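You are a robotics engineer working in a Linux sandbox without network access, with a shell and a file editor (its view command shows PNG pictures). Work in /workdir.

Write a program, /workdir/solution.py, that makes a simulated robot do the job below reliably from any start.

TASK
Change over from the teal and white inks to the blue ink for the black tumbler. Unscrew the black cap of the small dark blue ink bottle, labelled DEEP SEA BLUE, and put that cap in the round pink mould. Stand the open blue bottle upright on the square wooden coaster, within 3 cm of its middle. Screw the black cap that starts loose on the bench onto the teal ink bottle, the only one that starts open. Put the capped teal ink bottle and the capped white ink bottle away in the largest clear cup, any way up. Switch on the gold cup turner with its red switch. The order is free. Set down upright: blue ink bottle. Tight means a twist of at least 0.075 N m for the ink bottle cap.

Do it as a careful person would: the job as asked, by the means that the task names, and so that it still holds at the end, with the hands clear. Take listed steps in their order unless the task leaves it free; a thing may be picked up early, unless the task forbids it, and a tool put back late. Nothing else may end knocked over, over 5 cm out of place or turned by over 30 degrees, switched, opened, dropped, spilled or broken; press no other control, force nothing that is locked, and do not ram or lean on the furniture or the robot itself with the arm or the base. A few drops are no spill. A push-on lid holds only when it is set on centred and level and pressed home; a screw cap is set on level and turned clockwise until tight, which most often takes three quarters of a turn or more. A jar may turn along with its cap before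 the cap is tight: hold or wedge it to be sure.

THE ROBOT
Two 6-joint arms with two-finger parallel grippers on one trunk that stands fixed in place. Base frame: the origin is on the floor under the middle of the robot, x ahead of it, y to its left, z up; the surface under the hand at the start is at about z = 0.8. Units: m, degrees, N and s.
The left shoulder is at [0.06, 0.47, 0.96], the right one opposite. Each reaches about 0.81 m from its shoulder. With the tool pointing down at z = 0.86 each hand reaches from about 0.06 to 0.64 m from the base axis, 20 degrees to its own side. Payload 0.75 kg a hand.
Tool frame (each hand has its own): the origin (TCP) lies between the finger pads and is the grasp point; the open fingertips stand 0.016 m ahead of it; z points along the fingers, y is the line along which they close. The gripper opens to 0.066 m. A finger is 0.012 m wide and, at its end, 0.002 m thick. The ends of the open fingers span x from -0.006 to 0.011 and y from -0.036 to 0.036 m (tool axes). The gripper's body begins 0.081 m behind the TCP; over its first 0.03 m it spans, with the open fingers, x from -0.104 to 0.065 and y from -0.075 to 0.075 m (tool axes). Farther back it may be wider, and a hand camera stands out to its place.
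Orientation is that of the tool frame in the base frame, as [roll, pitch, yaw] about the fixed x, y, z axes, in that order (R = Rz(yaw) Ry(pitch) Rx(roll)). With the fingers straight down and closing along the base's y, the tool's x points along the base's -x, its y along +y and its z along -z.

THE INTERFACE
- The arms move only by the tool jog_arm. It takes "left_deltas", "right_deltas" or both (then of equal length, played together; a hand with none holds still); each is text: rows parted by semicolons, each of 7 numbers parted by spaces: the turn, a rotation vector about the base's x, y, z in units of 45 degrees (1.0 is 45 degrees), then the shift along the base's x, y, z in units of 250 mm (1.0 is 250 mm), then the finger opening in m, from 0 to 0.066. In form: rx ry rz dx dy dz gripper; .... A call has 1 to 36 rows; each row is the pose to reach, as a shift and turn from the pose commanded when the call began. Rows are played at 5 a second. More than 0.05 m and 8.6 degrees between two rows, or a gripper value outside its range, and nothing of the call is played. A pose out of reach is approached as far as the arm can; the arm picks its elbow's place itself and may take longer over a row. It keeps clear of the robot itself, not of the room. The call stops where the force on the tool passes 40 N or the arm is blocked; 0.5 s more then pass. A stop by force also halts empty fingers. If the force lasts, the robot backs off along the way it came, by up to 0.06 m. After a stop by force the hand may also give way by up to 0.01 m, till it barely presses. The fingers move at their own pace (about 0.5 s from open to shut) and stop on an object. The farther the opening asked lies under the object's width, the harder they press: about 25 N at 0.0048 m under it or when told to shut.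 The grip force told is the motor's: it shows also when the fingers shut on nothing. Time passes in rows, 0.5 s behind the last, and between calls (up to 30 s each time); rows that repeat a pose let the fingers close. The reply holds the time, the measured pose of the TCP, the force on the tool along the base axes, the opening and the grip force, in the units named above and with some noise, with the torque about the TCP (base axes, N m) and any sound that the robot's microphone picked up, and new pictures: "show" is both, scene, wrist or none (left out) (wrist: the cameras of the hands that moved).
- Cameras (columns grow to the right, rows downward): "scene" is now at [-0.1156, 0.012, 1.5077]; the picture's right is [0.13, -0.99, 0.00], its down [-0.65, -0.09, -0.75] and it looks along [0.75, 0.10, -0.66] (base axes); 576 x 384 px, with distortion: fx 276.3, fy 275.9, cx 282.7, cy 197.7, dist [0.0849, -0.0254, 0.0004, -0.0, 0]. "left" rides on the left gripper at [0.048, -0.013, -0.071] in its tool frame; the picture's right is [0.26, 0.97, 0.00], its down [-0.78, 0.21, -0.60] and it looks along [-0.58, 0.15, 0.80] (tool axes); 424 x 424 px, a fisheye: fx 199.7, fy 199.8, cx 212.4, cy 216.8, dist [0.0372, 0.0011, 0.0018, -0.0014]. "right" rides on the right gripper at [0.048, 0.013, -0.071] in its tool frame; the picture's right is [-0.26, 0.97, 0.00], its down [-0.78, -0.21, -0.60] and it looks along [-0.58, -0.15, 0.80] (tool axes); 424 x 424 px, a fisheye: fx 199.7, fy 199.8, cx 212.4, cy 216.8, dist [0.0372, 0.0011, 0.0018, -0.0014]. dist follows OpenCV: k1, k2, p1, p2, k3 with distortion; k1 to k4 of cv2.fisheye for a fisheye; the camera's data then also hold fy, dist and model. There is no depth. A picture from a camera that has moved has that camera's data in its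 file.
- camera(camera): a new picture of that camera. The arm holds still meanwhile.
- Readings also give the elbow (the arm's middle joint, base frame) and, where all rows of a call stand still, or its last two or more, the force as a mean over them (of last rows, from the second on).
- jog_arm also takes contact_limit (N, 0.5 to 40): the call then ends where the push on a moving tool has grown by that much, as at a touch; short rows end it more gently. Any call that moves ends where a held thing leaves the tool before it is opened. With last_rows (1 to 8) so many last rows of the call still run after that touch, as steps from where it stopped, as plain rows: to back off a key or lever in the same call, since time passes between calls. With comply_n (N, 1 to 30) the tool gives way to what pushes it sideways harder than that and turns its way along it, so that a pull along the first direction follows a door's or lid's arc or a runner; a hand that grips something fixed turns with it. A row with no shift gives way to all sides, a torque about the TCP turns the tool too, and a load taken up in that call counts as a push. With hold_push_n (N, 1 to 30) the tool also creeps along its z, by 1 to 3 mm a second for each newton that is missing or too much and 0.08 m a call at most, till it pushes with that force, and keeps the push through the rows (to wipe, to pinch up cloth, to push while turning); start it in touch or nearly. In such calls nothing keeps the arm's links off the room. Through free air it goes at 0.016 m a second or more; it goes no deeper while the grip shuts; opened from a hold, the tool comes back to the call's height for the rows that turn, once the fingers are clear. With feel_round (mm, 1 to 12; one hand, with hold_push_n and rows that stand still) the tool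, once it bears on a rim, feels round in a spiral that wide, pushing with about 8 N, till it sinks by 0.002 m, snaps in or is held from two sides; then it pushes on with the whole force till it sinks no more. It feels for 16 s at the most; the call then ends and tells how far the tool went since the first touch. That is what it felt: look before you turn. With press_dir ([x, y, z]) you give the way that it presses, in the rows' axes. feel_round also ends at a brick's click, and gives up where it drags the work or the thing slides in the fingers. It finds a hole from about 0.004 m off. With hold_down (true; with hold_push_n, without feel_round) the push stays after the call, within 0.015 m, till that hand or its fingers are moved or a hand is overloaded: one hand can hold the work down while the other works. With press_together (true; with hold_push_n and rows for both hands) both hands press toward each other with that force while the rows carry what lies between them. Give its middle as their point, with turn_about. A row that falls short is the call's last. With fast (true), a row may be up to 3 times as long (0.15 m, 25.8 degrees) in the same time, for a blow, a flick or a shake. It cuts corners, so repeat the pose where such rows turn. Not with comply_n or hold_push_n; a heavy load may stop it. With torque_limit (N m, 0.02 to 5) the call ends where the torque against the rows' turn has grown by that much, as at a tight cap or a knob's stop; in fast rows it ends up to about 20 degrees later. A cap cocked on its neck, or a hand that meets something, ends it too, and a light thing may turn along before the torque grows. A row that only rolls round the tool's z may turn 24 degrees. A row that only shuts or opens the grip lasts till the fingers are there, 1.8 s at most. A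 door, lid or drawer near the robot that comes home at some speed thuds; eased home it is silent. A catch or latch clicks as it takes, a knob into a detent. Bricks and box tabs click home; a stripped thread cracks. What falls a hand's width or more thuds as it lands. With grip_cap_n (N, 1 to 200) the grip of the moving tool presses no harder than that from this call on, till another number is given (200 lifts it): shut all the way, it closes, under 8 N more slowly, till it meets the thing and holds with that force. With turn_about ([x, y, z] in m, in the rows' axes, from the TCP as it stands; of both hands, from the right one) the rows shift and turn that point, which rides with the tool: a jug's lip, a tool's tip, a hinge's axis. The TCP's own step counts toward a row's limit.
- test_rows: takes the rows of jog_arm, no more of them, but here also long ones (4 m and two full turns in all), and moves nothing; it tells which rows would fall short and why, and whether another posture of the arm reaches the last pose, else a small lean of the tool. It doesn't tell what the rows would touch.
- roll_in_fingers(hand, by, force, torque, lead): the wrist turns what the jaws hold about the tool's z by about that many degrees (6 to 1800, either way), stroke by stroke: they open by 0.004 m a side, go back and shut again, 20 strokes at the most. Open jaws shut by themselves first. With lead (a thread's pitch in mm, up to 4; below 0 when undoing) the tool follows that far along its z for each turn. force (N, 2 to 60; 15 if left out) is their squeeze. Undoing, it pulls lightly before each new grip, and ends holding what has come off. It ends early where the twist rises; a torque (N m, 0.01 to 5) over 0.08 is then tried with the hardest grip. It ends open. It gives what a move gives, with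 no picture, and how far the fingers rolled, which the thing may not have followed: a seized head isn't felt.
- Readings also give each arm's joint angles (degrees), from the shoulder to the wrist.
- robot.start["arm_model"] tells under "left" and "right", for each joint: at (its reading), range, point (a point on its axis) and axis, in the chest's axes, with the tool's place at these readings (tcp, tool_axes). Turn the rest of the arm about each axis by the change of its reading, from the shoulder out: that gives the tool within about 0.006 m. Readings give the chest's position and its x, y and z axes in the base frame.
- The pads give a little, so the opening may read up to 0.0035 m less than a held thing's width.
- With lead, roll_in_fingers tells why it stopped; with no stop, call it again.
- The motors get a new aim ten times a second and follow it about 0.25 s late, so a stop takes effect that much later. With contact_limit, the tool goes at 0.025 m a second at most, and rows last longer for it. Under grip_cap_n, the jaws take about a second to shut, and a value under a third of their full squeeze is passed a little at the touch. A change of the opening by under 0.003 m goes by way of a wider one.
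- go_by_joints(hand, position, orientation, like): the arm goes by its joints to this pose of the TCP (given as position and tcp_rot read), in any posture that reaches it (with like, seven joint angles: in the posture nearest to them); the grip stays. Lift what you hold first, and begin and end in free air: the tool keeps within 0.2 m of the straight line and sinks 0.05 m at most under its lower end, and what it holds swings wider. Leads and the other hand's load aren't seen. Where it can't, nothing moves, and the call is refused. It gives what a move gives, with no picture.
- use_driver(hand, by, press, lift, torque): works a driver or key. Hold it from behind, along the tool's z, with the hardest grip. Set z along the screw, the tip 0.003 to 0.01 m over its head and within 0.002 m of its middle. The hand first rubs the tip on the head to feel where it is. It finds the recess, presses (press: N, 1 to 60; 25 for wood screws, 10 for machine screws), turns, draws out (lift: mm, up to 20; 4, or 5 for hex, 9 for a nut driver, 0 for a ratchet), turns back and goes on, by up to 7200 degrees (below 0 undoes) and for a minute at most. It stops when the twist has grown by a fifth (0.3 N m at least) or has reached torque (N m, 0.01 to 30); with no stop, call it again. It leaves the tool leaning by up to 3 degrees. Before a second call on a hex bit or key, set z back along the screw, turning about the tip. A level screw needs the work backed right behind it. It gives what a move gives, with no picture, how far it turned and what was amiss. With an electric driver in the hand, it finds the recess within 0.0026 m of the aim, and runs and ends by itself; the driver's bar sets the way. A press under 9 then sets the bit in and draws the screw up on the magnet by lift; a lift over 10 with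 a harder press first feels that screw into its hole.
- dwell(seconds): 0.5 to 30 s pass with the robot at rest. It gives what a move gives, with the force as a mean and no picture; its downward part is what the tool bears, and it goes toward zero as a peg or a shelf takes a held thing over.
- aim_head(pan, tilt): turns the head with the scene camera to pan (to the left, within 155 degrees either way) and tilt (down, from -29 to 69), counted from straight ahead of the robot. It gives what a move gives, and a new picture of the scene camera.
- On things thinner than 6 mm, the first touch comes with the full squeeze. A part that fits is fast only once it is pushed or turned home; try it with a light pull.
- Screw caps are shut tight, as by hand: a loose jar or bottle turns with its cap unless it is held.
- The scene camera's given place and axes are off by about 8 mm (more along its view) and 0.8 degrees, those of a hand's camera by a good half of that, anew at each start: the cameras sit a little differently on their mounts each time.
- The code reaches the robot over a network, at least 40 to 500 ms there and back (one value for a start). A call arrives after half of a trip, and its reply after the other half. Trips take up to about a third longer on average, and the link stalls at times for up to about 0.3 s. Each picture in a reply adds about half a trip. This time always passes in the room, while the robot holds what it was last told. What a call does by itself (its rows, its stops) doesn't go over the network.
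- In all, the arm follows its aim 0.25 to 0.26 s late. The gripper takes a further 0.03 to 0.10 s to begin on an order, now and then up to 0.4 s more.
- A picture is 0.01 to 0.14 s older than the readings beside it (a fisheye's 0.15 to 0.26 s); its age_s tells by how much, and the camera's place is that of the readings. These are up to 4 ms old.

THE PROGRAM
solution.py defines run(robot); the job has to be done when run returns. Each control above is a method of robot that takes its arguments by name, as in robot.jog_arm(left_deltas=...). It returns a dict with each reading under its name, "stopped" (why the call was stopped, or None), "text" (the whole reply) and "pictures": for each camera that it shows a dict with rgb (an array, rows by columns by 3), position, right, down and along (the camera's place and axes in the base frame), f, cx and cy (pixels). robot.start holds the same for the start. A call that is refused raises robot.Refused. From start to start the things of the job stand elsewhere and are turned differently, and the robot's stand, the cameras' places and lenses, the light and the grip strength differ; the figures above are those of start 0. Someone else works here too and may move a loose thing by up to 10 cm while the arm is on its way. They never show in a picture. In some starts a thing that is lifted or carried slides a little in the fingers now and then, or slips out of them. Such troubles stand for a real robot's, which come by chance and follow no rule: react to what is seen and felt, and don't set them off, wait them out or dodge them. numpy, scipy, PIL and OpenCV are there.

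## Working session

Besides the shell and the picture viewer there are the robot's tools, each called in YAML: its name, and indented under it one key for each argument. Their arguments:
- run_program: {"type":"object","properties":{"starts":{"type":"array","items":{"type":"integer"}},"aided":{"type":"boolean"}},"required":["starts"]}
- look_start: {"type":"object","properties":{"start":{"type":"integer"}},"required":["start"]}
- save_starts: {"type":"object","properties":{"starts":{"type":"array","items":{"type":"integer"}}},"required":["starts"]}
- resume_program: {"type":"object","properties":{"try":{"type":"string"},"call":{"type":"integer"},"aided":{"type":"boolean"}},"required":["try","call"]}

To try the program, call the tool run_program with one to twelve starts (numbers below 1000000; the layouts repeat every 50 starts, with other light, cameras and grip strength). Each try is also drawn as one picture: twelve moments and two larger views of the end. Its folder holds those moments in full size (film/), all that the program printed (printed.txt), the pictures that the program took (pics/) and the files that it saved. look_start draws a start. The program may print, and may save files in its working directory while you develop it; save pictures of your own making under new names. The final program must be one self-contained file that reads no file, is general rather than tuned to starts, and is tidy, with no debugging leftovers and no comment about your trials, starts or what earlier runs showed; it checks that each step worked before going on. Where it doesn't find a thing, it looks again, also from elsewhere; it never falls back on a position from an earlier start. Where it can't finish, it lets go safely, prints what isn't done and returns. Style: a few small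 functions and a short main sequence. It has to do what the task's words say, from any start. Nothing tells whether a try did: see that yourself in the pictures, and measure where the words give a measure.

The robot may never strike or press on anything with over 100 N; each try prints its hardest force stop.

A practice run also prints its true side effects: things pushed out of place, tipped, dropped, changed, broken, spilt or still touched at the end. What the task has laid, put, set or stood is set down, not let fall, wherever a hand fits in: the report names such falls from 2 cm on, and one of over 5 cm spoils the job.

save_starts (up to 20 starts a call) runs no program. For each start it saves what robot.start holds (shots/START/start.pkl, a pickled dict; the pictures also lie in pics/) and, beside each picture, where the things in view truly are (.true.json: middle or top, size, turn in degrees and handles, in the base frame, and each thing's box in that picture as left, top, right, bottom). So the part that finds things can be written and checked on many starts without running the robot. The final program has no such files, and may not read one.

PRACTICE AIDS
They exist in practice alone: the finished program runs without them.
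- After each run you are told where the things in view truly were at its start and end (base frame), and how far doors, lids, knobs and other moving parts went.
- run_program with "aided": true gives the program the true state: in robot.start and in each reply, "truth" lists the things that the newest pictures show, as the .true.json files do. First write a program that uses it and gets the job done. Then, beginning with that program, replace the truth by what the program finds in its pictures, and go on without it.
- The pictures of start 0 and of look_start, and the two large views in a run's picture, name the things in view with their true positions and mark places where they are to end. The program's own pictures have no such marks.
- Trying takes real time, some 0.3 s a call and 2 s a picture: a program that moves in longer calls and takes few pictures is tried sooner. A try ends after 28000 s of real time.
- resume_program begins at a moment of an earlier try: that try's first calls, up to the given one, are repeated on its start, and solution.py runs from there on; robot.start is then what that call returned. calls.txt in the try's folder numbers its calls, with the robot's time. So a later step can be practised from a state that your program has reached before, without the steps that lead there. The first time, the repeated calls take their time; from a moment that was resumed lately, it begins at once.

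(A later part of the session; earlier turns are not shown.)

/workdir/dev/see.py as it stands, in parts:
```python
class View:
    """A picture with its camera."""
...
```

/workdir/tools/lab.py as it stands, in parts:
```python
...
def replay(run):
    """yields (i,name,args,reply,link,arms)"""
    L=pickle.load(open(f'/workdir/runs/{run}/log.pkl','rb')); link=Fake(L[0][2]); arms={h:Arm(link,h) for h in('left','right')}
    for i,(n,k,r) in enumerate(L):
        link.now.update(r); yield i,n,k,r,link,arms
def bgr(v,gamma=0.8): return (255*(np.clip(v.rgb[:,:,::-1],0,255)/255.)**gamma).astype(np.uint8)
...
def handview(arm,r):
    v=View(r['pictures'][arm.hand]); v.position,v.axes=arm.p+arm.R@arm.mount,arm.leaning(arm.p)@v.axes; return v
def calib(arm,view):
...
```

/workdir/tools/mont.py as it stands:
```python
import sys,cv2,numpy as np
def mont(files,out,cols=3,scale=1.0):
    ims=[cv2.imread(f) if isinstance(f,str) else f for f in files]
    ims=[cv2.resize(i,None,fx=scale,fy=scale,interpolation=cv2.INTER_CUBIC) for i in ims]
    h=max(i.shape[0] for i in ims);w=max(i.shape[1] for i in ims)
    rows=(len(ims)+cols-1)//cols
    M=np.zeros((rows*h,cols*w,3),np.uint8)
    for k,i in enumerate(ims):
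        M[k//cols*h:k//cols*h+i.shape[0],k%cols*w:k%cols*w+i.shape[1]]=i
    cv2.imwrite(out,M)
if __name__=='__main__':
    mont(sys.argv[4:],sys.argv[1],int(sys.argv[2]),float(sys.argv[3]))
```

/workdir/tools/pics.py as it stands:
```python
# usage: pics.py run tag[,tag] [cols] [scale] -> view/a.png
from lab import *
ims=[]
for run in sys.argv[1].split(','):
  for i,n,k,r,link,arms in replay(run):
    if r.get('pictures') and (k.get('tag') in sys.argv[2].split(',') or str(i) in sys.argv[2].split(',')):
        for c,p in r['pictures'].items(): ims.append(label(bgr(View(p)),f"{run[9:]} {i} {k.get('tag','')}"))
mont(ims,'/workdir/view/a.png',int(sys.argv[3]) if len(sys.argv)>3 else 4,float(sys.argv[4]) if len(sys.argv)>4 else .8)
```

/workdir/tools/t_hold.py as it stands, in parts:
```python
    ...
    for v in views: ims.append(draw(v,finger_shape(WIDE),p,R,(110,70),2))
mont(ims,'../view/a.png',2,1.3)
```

```bash
cd /workdir; for s in 26 5; do echo "== $s"; sed -n '/take blue/,$p' runs/019_start$s/debug.txt | grep -v -e track -e touch | cut -c1-260; done
```

```text
== 26
[71 92s] take blue roll 130 width 0.021 foot [ 0.7 -0.  74.9] force 21.7
[82 110s] holder seen [ 3.8 24.4 -3.1] [ 2.   0.  -8.8] 0.52
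[87 115s] holder seen [ 5.1 24.7 -1.5] [-1.2  0.3 -5. ] 0.48
[91 121s] held 0.024 | tcp [ 0.421 -0.12   1.049] roll 120 w 0.021 Fz -7.0 Mz 0.04 | blue  [0.421, -0.121, 1.018] tilt 1 yaw -93 cap [1, 0, 30] tilt 1 rel 0
[94 125s] loosened | tcp [ 0.42  -0.122  1.052] roll -100 w 0.021 Fz -18.4 Mz -0.07 | blue  [0.42, -0.122, 1.02] tilt 0 yaw -93 cap [0, 0, 31] tilt 1 rel 221
[103 144s] above [ 0.4383 -0.1667  0.812 ] 0.88
[106 148s] on coaster | tcp [ 0.438 -0.167  0.897] roll 165 w 0.021 Fz -0.3 Mz -0.06 | blue  [0.438, -0.168, 0.865] tilt 1 yaw -3 cap [0, 0, 31] tilt 1 rel 220 in coaster [0.438, -0.172, 0.806]
[109 154s] unscrewed | tcp [ 0.436 -0.168  0.898] roll -165 w 0.021 Fz -3.0 Mz -0.06 | blue  [0.435, -0.17, 0.865] tilt 2 yaw -33 cap [1, 1, 32] tilt 2 rel 220 in coaster [0.438, -0.172, 0.806]
[113 158s] hangs [0.94 0.59]
[113 158s] TROUBLE the cap did not come off
== 5
[63 88s] take blue roll 130 width 0.0208 foot [ 1.8  0.  73.4] force 33.0
[74 107s] holder seen [ -4.3 -31.6   0.8] [-3.5  0.1  5.8] 0.57
[79 112s] holder seen [ -2.7 -33.1  -5. ] [-3.4  0.   3.2] 0.68
[83 118s] held 0.0227 | tcp [ 0.422 -0.119  1.044] roll 120 w 0.0208 Fz -1.1 Mz 0.04 | blue  [0.423, -0.117, 1.013] tilt 0 yaw -91 cap [0, 0, 30] tilt 0 rel 0
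[86 123s] loosened | tcp [ 0.419 -0.117  1.047] roll -100 w 0.0208 Fz -13.3 Mz -0.01 | blue  [0.422, -0.118, 1.014] tilt 1 yaw -90 cap [0, 0, 32] tilt 1 rel 219
[94 141s] above [ 0.3371 -0.2369  0.812 ] 0.93
[99 149s] on coaster | tcp [ 0.337 -0.238  0.887] roll 162 w 0.0207 Fz 6.9 Mz 0.03 | blue  [0.339, -0.238, 0.855] tilt 1 yaw 3 cap [0, 1, 31] tilt 1 rel 220 in coaster [0.338, -0.241, 0.806]
[102 155s] unscrewed | tcp [ 0.337 -0.238  0.888] roll -167 w 0.0207 Fz 7.9 Mz -0.05 | blue  [0.34, -0.238, 0.855] tilt 1 yaw 9 cap [1, 1, 32] tilt 2 rel 184 in coaster [0.338, -0.241, 0.806]
[106 160s] hangs [0.77 0.84]
[107 160s] lifted | tcp [ 0.339 -0.236  0.912] roll -167 w 0.0207 Fz -1.7 Mz -0.04 | blue  [0.34, -0.24, 0.855] tilt 0 yaw 9 cap [3, 4, 56] tilt 1 rel 184 in coaster [0.338, -0.241, 0.806]
[109 162s] lifted more | tcp [ 0.338 -0.236  0.943] roll -167 w 0.0207 Fz -1.1 Mz 0.0 | blue  [0.34, -0.24, 0.855] tilt 0 yaw 9 cap [3, 4, 87] tilt 1 rel 184 in coaster [0.338, -0.241, 0.806]
[114 170s] above [ 0.2813 -0.4211  0.81  ] 0.99
[125 190s] cap in mould | tcp [ 0.283 -0.418  0.93 ] roll -175 w 0.034 Fz 5.0 Mz -0.05 | cap [0.285, -0.422, 0.821] tilt 0 in mould [0.281, -0.427, 0.807]
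[127 195s] ===== cap_teal
[133 207s] search teal [ 0.4209 -0.1309  0.8   ] 0.96
[135 209s] locate [ 0.4233 -0.133   0.7974] seen lean [1.3 2.4 0. ] score 0.73 body [np.float32(0.73), np.float32(0.4)] ('true', [0.7, -1.0])
[145 222s] take teal roll 0 width 0.0266 foot [ 1.3  0.  44.7] force 32.8
[145 222s] relay right 0.0 [ 0.4233 -0.133   0.7974] [0.34   0.01   0.7974] True
[158 244s] relayed | tcp [0.341 0.01  0.929] roll -3 w 0.0402 Fz 4.2 Mz 0.03 | teal  [0.342, 0.01, 0.843] tilt 0 yaw 164
[164 257s] search teal [0.3313 0.0056 0.7974] 0.89
[166 259s] locate [0.3417 0.0144 0.8005] seen lean [-1.5  4.2  0.1] score 0.76 body [np.float32(0.3), np.float32(0.64)] ('true', [0.3, -4.4])
[179 278s] search cap [0.3193 0.0811 0.8   ] 1.0
[181 280s] locate [0.3179 0.0893 0.8033] seen lean [-3.4 -1.1  0. ] score 1.0 body [np.float32(0.84), np.float32(0.88)] ('true', [2.1, -9.3])
[191 292s] take cap roll -10 width 0.02 foot [-0.6 -0.  18.5] force 33.0
[203 313s] pushed [ 1.   0.2 59.2] | tcp [0.343 0.013 0.878] roll -158 w 0.0199 Fz 16.8 Mz -0.05 | teal  [0.343, 0.011, 0.843] tilt 1 yaw 164 cap [0, 0, 32] tilt 1 rel 261
[205 318s] spun [ 1.8  0.7 56.7] | tcp [0.344 0.014 0.876] roll 162 w 0.0199 Fz 14.4 Mz -0.02 | teal  [0.343, 0.011, 0.843] tilt 0 yaw 161 cap [0, 0, 30] tilt 0 rel 305
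[209 322s] hangs [0.98 0.67]
[221 345s] holder seen [-1.6 21.3  6.6] [ 8.   0.  -7.9] 0.55
[225 349s] holder seen [ 0.5 20.3  5.2] [ 4.1  0.8 -1.6] 0.47
[230 357s] held 0.0241 | tcp [0.421 0.121 1.046] roll -120 w 0.0199 Fz 4.8 Mz -0.06 | teal  [0.422, 0.119, 1.013] tilt 1 yaw 98 cap [1, 0, 30] tilt 1 rel 305
[231 359s] STOP jog_arm stopped in row 7 (left hand): the torque grew by the amount asked; the commanded pose is now the measured one
[232 359s] tight | tcp [0.421 0.12  1.046] roll -71 w 0.0199 Fz 6.2 Mz -0.2 | teal  [0.424, 0.118, 1.013] tilt 1 yaw 98 cap [0, 0, 30] tilt 1 rel 260
[242 378s] above [0.3237 0.2724 0.8   ] 0.97
[244 382s]   cup [ 4.9 -0.8  0. ] 1.0
[246 384s]   cup [-0.7  0.3  0. ] 0.99
[248 387s]   cup [1.1 1.1 0. ] 0.97
[253 394s] in cup | tcp [0.341 0.285 0.878] roll -82 w 0.02 Fz 8.5 Mz -0.04 | teal  [0.343, 0.286, 0.846] tilt 1 yaw 121 cap [0, 0, 30] tilt 1 rel 260 in cup [0.332, 0.273, 0.845]
[259 403s] let go | tcp [0.343 0.284 0.93 ] roll -75 w 0.0332 Fz -1.6 Mz -0.03 | teal  [0.345, 0.285, 0.847] tilt 0 yaw 123 cap [0, 0, 30] tilt 0 rel 261 in cup [0.335, 0.272, 0.845]
[261 406s] ===== switch_on
[261 406s] switch [0.665 0.201 0.945] 0.79
[267 421s] switch [0.6452 0.2087 0.945 ] 0.86
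[271 426s] switch [0.6477 0.2099 0.945 ] 0.87
[274 430s]   press 15.0 [-1.1 -0.2  3.5] [10.6 -5.   4.1] -12.0 {}
[276 432s]   press 12.0 [-2.   0.3 -1.6] [-14.2   5.2  -3.9] -12.0 {}
[278 434s]   press 9.0 [-1.2  0.2  1.1] [-16.    7.2  -5.2] -12.0 {}
[280 436s]   press 6.0 [-0.9  0.6  0.4] [-9.6  5.  -2.6] -12.0 {}
[282 438s]   press 3.0 [-1.2  0.1 -2.5] [14.1 -8.2  3.2] -12.0 {}
[284 440s]   press 0.0 [ 0.  -0.   0.6] [ 3.1 -2.   0.1] -12.0 {}
[286 442s]   press -3.0 [-0.4  0.2  2.7] [-9.5  4.4 -4.3] -12.0 {}
[288 443s]   press -6.0 [-0.3  0.6  5.4] [-8.4  3.4 -1. ] -11.6 {}
[292 451s] clock: 450.8
left_position: [0.6449, 0.2143, 1.0166]
left_tcp_rot: [174.4, -31.3, -12.9]
left_ft_force: [15.2, -6.2, 3.0]
left_mean force: [15.79, -6.57, 3.29]
left_moment: [0.01, 0.31, -0.01]
left_gripper_width: 0.0662
left_gripper_force: 0.0
left_joint angles: [23.6, 38.9, 0.0, 45.4, 0.0, 64.0, -170.9]
left_elbow: [0.2727, 0.3776, 1.1552]
right_position: [0.3011, -0.4696, 1.1158]
right_tcp_rot: [-179.9, -0.8, -180.0]
right_ft_force: [0.8, 0.1, 0.0]
right_mean force: [1.22, -0.02, 0.16]
right_moment: [0.01, 0.01, -0.02]
right_gripper_width: 0.0655
right_gripper_force: 0.2
right_joint angles: [0.2, -20.8, 0.0, 100.5, -0.1, 101.3, 0.2]
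right_elbow: [0.0118, -0.4711, 1.2628]
chest position: [0.0001, 0.0002, 0.9598]
chest axes: [[1.0, 0.0, 0.0], [0.0, 1.0, 0.0], [0.0, 0.0, 1.0]]
head pan, tilt: [0.0, 52.0]
```

```bash
cd /workdir
python3 tools/pics.py 019_start5 267,271,284,288 4 0.9; cp view/a.png view/b.png; cd tools; python3 - <<'E'
from lab import *
ims=[]
for i,n,k,r,link,arms in replay('019_start5'):
    if i in (267,271,284,288):
        v=View(r['pictures']['left']); ims.append(cv2.resize(bgr(v)[90:230,140:280],(382,382),interpolation=cv2.INTER_CUBIC))
mont(ims,'../view/c.png',4); mont(['../view/b.png','../view/c.png'],'../view/a.png',1)
E
```

```text
(no output)
```

View /workdir/view/a.png

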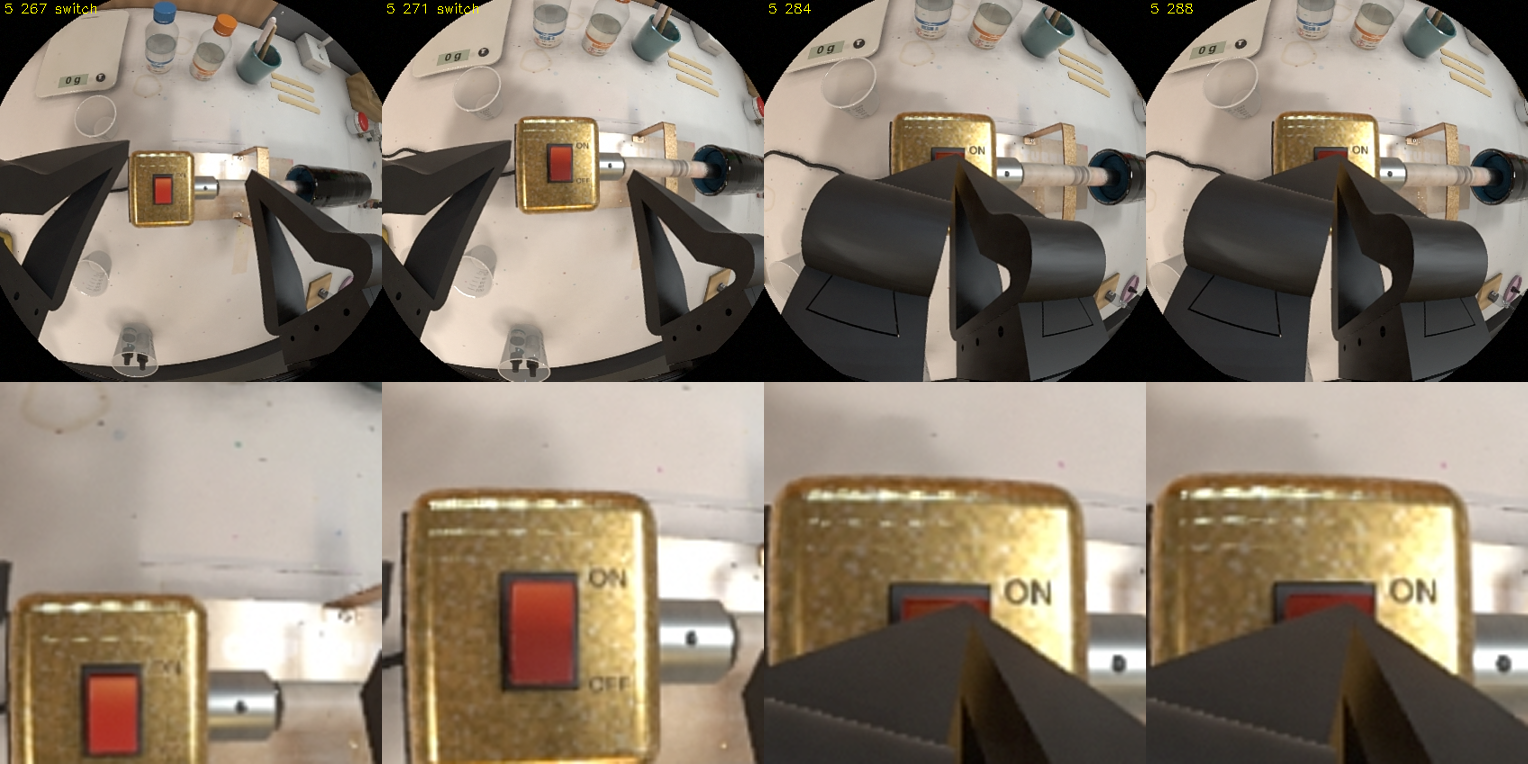

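```bash
cd /workdir && cat mk.sh && wc -l dev/*.py && cat dev/core.py dev/see.py
```

```text
cd /workdir; cat dev/core.py dev/see.py dev/find.py dev/dbg.py dev/skills.py dev/main.py > solution.py; python3 -m pyflakes solution.py 2>/dev/null | grep -v unused; python3 -m py_compile solution.py
  104 dev/arm.py
   38 dev/base.py
   85 dev/cam.py
  206 dev/core.py
   38 dev/dbg.py
   27 dev/e1.py
   29 dev/e10.py
   57 dev/e11.py
   27 dev/e12.py
   36 dev/e13.py
   16 dev/e2.py
   19 dev/e3.py
   17 dev/e4.py
   14 dev/e5.py
   14 dev/e6.py
   16 dev/e7.py
   14 dev/e8.py
   37 dev/e9.py
   99 dev/find.py
   21 dev/kin.py
  175 dev/main.py
  131 dev/see.py
  233 dev/skills.py
 1453 total
import copy
import warnings

import cv2
import numpy as np
from scipy.spatial.transform import Rotation as Rot

BENCH = 0.8
UP = np.array([0.0, 0.0, 1.0])
LEVEL = np.eye(3)[:2]
WIDE = 0.066

WRIST, REACH = 0.2, 0.592
JOINTS = [0, 1, 3, 4, 5, 6]
STIFFNESS = np.array([43, 265, 227, 10, 37, 10.4])
SLACK = np.radians([0.13, 0.4, 0.4, 0.08, 0.13, 0.12])
SAG = np.radians([0, -0.1, -0.38, 0, 0, 0])


class Trouble(Exception):
    """A step did not work."""


def norm(v):
    return np.linalg.norm(v, axis=-1)


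def turn(vector):
    """Rotation matrix of a rotation vector in degrees."""
    return Rot.from_rotvec(vector, degrees=True).as_matrix()


def angle(a, b):
    """Rotation vector in radians that takes the axes b to the axes a."""
    return Rot.from_matrix(a @ b.T).as_rotvec()


class Link:
    """The robot's controls, with the newest value of every reading."""

    def __init__(self, robot):
        self.robot, self.now = robot, dict(robot.start)

    def call(self, control, **arguments):
        try:
            reply = getattr(self.robot, control)(**arguments)
        except self.robot.Refused as refusal:
            raise Trouble(f'{control} was refused: {refusal}')
        self.now.update(reply)
        return reply


class Arm:
    """One arm. Its commands lead the wanted pose by the sag and friction of the soft joints."""

    def __init__(self, link, hand):
        self.link, self.hand = link, hand
        model, chest = link.now['arm_model'][hand], link.now['chest position']
        self.zero = np.radians(model['at'])[JOINTS]
        self.points = np.array(model['point'])[JOINTS] + chest
        self.hinges = np.array(model['axis'])[JOINTS]
        self.hinges /= norm(self.hinges)[:, None]
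        self.tool = np.array(model['tcp']) + chest, Rot.from_matrix(np.array(model['tool_axes']).T).as_matrix()
        self.shoulder = self.points[1]
        self.slack, self.sag = SLACK.copy(), SAG.copy()
        self.lean = np.zeros(3)
        self.aim, self.opening = (self.p, self.R), WIDE
        self.mount = (link.now['pictures'][hand]['position'] - self.p) @ self.R

    def read(self, name):
        return np.array(self.link.now[f'{self.hand}_{name}'])

    @property
    def p(self):
        return self.read('position')

    @property
    def R(self):
        return self.leaning(self.p) @ Rot.from_euler('xyz', self.read('tcp_rot'), degrees=True).as_matrix()

    @property
    def width(self):
        return float(self.read('gripper_width'))

    @property
    def q(self):
        return self.solve(self.p, self.R, np.radians(self.read('joint angles'))[JOINTS])

    @property
    def roll(self):
        """The wrist's turn about the tool's z, clockwise seen from behind."""
        return np.degrees(self.q[5]) * np.sign(self.hinges[5] @ self.tool[1][:, 2])

    def span(self, p):
        return norm((p - self.shoulder)[:2])

    def heading(self, p):
        return np.degrees(np.arctan2(*(p - self.shoulder)[1::-1]))

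    def leaning(self, p):
        """The turn from the tool's axes as read to its true ones. It swings round with the arm."""
        return turn(turn(UP * self.heading(p)) @ self.lean)

    def learn_lean(self, R):
        """Takes note that something upright is seen with the axes R."""
        self.lean = np.degrees(angle(R.T @ self.leaning(self.p), np.eye(3))) @ turn(UP * self.heading(self.p))

    def tilt_for(self, p):
        """The least tilt away from the shoulder with which the tool reaches p."""
        tilts = np.radians(np.arange(61))
        wrist = np.hypot(self.span(p) - WRIST * np.sin(tilts), p[2] - self.shoulder[2] + WRIST * np.cos(tilts))
        if wrist.min() > REACH:
            raise Trouble(f'a place is out of the {self.hand} arm\'s reach')
        return float(np.argmax(wrist <= REACH))

    def axes(self, p, roll, tilt=0.0):
        """Tool axes at p: pointing down, tilted away from the shoulder, rolled about itself."""
        return Rot.from_euler('ZYZ', [self.heading(p), 180 - tilt, roll], degrees=True).as_matrix()

    def forward(self, q):
        R, t, hinges, points = np.eye(3), np.zeros(3), [], []
        for hinge, point, Q in zip(self.hinges, self.points, turn(self.hinges * np.degrees(q - self.zero)[:, None])):
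            hinges.append(R @ hinge)
            points.append(R @ point + t)
            t, R = t + R @ (point - Q @ point), R @ Q
        p = R @ self.tool[0] + t
        return p, R @ self.tool[1], np.vstack([np.cross(hinges, p - points).T, np.transpose(hinges)])

    def solve(self, p, R, q):
        R = self.leaning(p).T @ R
        for _ in range(30):
            p0, R0, J = self.forward(q)
            error = np.r_[p - p0, angle(R, R0)]
            if np.abs(error).max() < 1e-6:
                break
            step = np.linalg.solve(J.T @ J + 1e-6 * np.eye(6), J.T @ error)
            q = q + step * min(1, 0.3 / np.abs(step).max())
        return q

    def lead(self, q, way, push=0.0):
        """The command that brings joints going this way to q, where the tool pushes down with so many newtons."""
        p, R, J = self.forward(q)
        load = np.radians([0, self.span(p - WRIST * R[:, 2]), 0, 0, 0, 0])
        return self.forward(q + self.sag - 2.7 * load + way * (self.slack + 1.7 * load) - push * J[2] / STIFFNESS)[:2]

    def play(self, poses, **options):
        p0, R0 = self.aim
        rows = [[*np.degrees(angle(R, R0)) / 45, *(p - p0) / 0.25, self.opening] for p, R in poses]
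        options[self.hand + '_deltas'] = '; '.join(' '.join(f'{v:.6f}' for v in row) for row in rows)
        reply = self.link.call('jog_arm', **options)
        self.aim = self.lead(self.q, 0) if reply['stopped'] else poses[-1]
        return reply

    def step(self, p, R, pace=0.03, push=0.0, learn=True):
        p0, R0, path = self.p, self.R, [self.q]
        shift, twist = p - p0, np.degrees(angle(R, R0))
        count = int(np.clip(np.ceil(max(norm(shift) / pace, norm(twist) / 6)), 1, 32))
        for t in np.arange(1, count + 1) / count:
            path.append(self.solve(p0 + t * shift, turn(t * twist) @ R0, path[-1]))
        poses, way = [], np.zeros(6)
        for i, q in enumerate(path):
            ahead = (path[min(i + 2, count)] - path[max(min(i - 1, count - 3), 0)]) / np.radians(0.05)
            way = way + np.clip(np.clip(ahead, -1, 1) - way, -0.7, 0.7)
            poses.append(self.lead(q, way, push * (i > 0)))
        way = np.clip(ahead, -1, 1)
        poses += [self.lead(q, way, push)] * 2 + [self.lead(q, way * (1 if push else 0.3), push)]
        if self.play(poses)['stopped']:
            raise Trouble(f'the {self.hand} arm was stopped on its way')
        miss = (q - self.q) * (np.abs(way) == 1) / 4
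        if learn and np.abs(miss).max() < np.radians(0.3):
            self.sag = np.clip(self.sag + miss, SAG - SLACK, SAG + SLACK)
            self.slack = np.clip(self.slack + miss * way, 0.2 * SLACK, 2 * SLACK)

    def move(self, p, R=None, within=0.003, tries=3, pace=0.03):
        R = self.R if R is None else R
        for _ in range(tries):
            self.step(p, R, pace)
            if norm(self.p - p) < within and norm(angle(self.R, R)) < 0.015:
                break

    def spin(self, degrees, rise=0.0, rate=20, **options):
        p, R = self.aim
        count = int(np.ceil(abs(degrees) / rate)) or 1
        turns = [(p + UP * rise * t, R @ turn(UP * degrees * t)) for t in np.arange(1, count + 1) / count]
        return self.play(turns + turns[-1:], **options)

    def swing(self, p, R, like):
        """Goes by the joints, for a change of posture in free air."""
        R = self.leaning(p).T @ R
        with warnings.catch_warnings():
            warnings.simplefilter('ignore')
            orientation = Rot.from_matrix(R).as_euler('xyz', degrees=True).tolist()
        self.link.call('go_by_joints', hand=self.hand, position=p.tolist(), orientation=orientation, like=like)
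        self.aim = p, R

    def grip(self, opening):
        if opening != self.opening:
            self.opening = opening
            self.play([self.aim] * 4)
        return self.width

    def look(self):
        view = View(self.link.call('camera', camera=self.hand)['pictures'][self.hand])
        view.position, view.axes = self.p + self.R @ self.mount, self.leaning(self.p) @ view.axes
        return view


class View:
    """A picture with its camera."""

    def __init__(self, picture):
        self.rgb = picture['rgb'].astype(np.float32)
        self.grey = self.rgb.mean(2)
        self.position = np.array(picture['position'])
        self.axes = Rot.from_matrix(np.transpose([picture['right'], picture['down'], picture['along']])).as_matrix()
        self.focus = np.array([picture['f'], picture.get('fy', picture['f'])])
        self.middle = np.array([picture['cx'], picture['cy']])
        self.dist = np.array(picture['dist'], float)

    def project(self, points):
        local = (points - self.position) @ self.axes
        radius = norm(local[..., :2]) + 1e-12
        if len(self.dist) == 4:
            t, terms = np.arctan2(radius, local[..., 2]), self.dist[::-1]
        else:
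            t, terms = np.minimum(radius / np.maximum(local[..., 2], 1e-6), 1.6), self.dist[[4, 1, 0]]
        return local[..., :2] * (t * np.polyval([*terms, 1], t * t) / radius)[..., None] * self.focus + self.middle


def slide(views, p, pixels, axes=LEVEL):
    """Where p gets to along these axes (rows) when its images move by so many pixels."""
    def images(points):
        return np.hstack([view.project(points) for view in views])

    goal = images(p) + np.ravel(pixels)
    for _ in range(5):
        p = p + np.linalg.lstsq((images(p + 1e-4 * axes) - images(p)).T / 1e-4, goal - images(p), rcond=None)[0] @ axes
    return p


def sample(image, uv):
    uv = uv.astype(np.float32)
    return cv2.remap(image, uv[..., 0], uv[..., 1], cv2.INTER_CUBIC)


def lathe(*rings, shown=(-1, 1)):
    """A convex part from rings (height, radius), and the heights between which its outline shows."""
    a = np.linspace(0, 2 * np.pi, 32, endpoint=False)
    return np.vstack([np.c_[r * np.cos(a), r * np.sin(a), np.full(32, z)] for z, r in rings]), shown


def cap_shape(z):
    return [lathe((z, 0.0105), (z + 0.013, 0.0105), (z + 0.016, 0.007)),
            lathe((z + 0.016, 0.0056), (z + 0.033, 0.0051), (z + 0.034, 0.0047))]


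def finger_shape(opening):
    corners = np.array([[8.3, 0, 16], [-1.3, 0, 16], [8.3, 1.2, 16], [-1.3, 1.2, 16],
                        [12, 0, -20], [-8.7, 0, -20], [16.7, 12.9, -20], [-5, 12.9, -20]]) / 1000
    return [((corners + [0, opening / 2, 0]) * [1, side, 1], (-0.008, 1)) for side in (1, -1)]


BODY = [lathe((0.005, 0.0129), (0.026, 0.0129), shown=(-1, 0.025))]
SHAPES = {'cap': cap_shape(0), 'white': cap_shape(0.056), 'blue': cap_shape(0.056) + BODY,
          'teal': [lathe((0.0695, 0.0028), (0.086, 0.0015))] + BODY}


def outline(view, shape, p, R, spacing=1.5):
    """Points along a shape's silhouette, in its own frame, with their outward normals in the picture."""
    flat = [view.project(p + corners @ R.T).astype(np.float32) for corners, _ in shape]
    hulls = [cv2.convexHull(uv, returnPoints=False)[:, 0] for uv in flat]
    points, normals = [], []
    for i, (corners, (low, high)) in enumerate(shape):
        ring = np.r_[hulls[i], hulls[i][0]]
        sides = np.diff(flat[i][ring], axis=0)
        lengths = norm(sides) + 1e-9
        at = np.interp(np.arange(0, lengths.sum(), spacing), np.r_[0, lengths.cumsum()], np.arange(len(ring)))
        k = np.minimum(at.astype(int), len(ring) - 2)
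        P = corners[ring[k]] + (at - k)[:, None] * (corners[ring[k + 1]] - corners[ring[k]])
        keep = (P[:, 2] >= low) & (P[:, 2] <= high)
        for j in set(range(len(shape))) - {i}:
            other = flat[j][hulls[j]]
            keep &= [cv2.pointPolygonTest(other, uv, True) < -0.5 for uv in view.project(p + P @ R.T).tolist()]
        points.append(P[keep])
        normals.append((sides[k, ::-1] * [1, -1] / lengths[k, None])[keep])
    return np.vstack(points), np.vstack(normals)


def edges(view, uv, normals, reach):
    """How far along each normal the picture goes from dark to bright (px), and how clearly (0 to 1)."""
    t = np.arange(-reach - 1.5, reach + 1.6, 0.5)
    grey = sample(view.grey, uv[:, None] + normals[:, None] * t[:, None])
    rise, t = (grey[:, 4:] - grey[:, :-4]) / (grey.max(1, keepdims=True) + 30), t[2:-2]
    k = 1 + np.argmax((rise * np.exp(-0.5 * (t / reach) ** 2))[:, 1:-1], axis=1)
    a, b, c = (rise[np.arange(len(k)), k + i] for i in (-1, 0, 1))
    return t[k] - 0.2 + 0.25 * np.clip((c - a) / np.maximum(2 * b - a - c, 1e-6), -2, 2), np.clip(b / 0.25, 0, 1)


def fit(views, shape, p, R=np.eye(3), shift=0.02, tilt=(4, 4, 0.01), reaches=(5, 4, 3, 2, 2)):
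    """Moves a dark shape onto its silhouette. Gives its place, its axes and the share of its outline that shows.

    shift (m) and tilt (degrees) tell how unsure the given pose is, along and about its own axes."""
    firm = 0.7 / np.r_[np.broadcast_to(shift, 3), np.broadcast_to(tilt, 3)]
    x = np.zeros(6)

    def pose(y):
        return p + R @ y[:3], R @ turn(y[3:])

    for reach in reaches:
        found = []
        for view in views:
            P, normals = outline(view, shape, *pose(x))
            if len(P) < 8:
                return p, R, 0.0
            uv = np.array([view.project(q + P @ Q.T) for q, Q in map(pose, x + 1e-5 * np.eye(7, 6, -1))])
            found.append(np.c_[((uv[1:] - uv[0]) * normals).sum(2).T / 1e-5, np.transpose(edges(view, uv[0], normals, reach))])
        found = np.vstack(found)
        J, gap, clear, step = found[:, :6], found[:, 6], found[:, 7], np.zeros(6)
        for scale in np.array([1, 0.6, 0.4, 0.25]) * reach:
            weighted = J.T * (clear / (1 + ((gap - J @ step) / scale) ** 2)) ** 2
            step = np.linalg.solve(weighted @ J + np.diag(firm ** 2), weighted @ gap - firm ** 2 * x)
        x = x + step
    return *pose(x), float(np.mean(clear * (np.abs(gap - J @ step) < 1)))


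def match(view, shape, p, R=np.eye(3), span=16, contrast=0.3):
    """Slides a shape's outline over the picture. Gives the best shift in pixels and how well it matches there."""
    P, normals = outline(view, shape, p, R, spacing=2)
    if len(P) < 8:
        return np.zeros(2), 0.0
    shifts = np.mgrid[-span:span + 1, -span:span + 1].reshape(2, -1).T
    uv = view.project(p + P @ R.T) + shifts[:, None]
    inside, outside = sample(view.grey, uv - 1.5 * normals), sample(view.grey, uv + 1.5 * normals)
    steps = np.clip((outside - inside) / (outside + 30) / contrast, -0.5, 1)
    scores = np.nansum(steps, 1) / np.maximum(np.isfinite(steps).sum(1), 0.7 * len(P))
    return shifts[scores.argmax()], scores.max()
```

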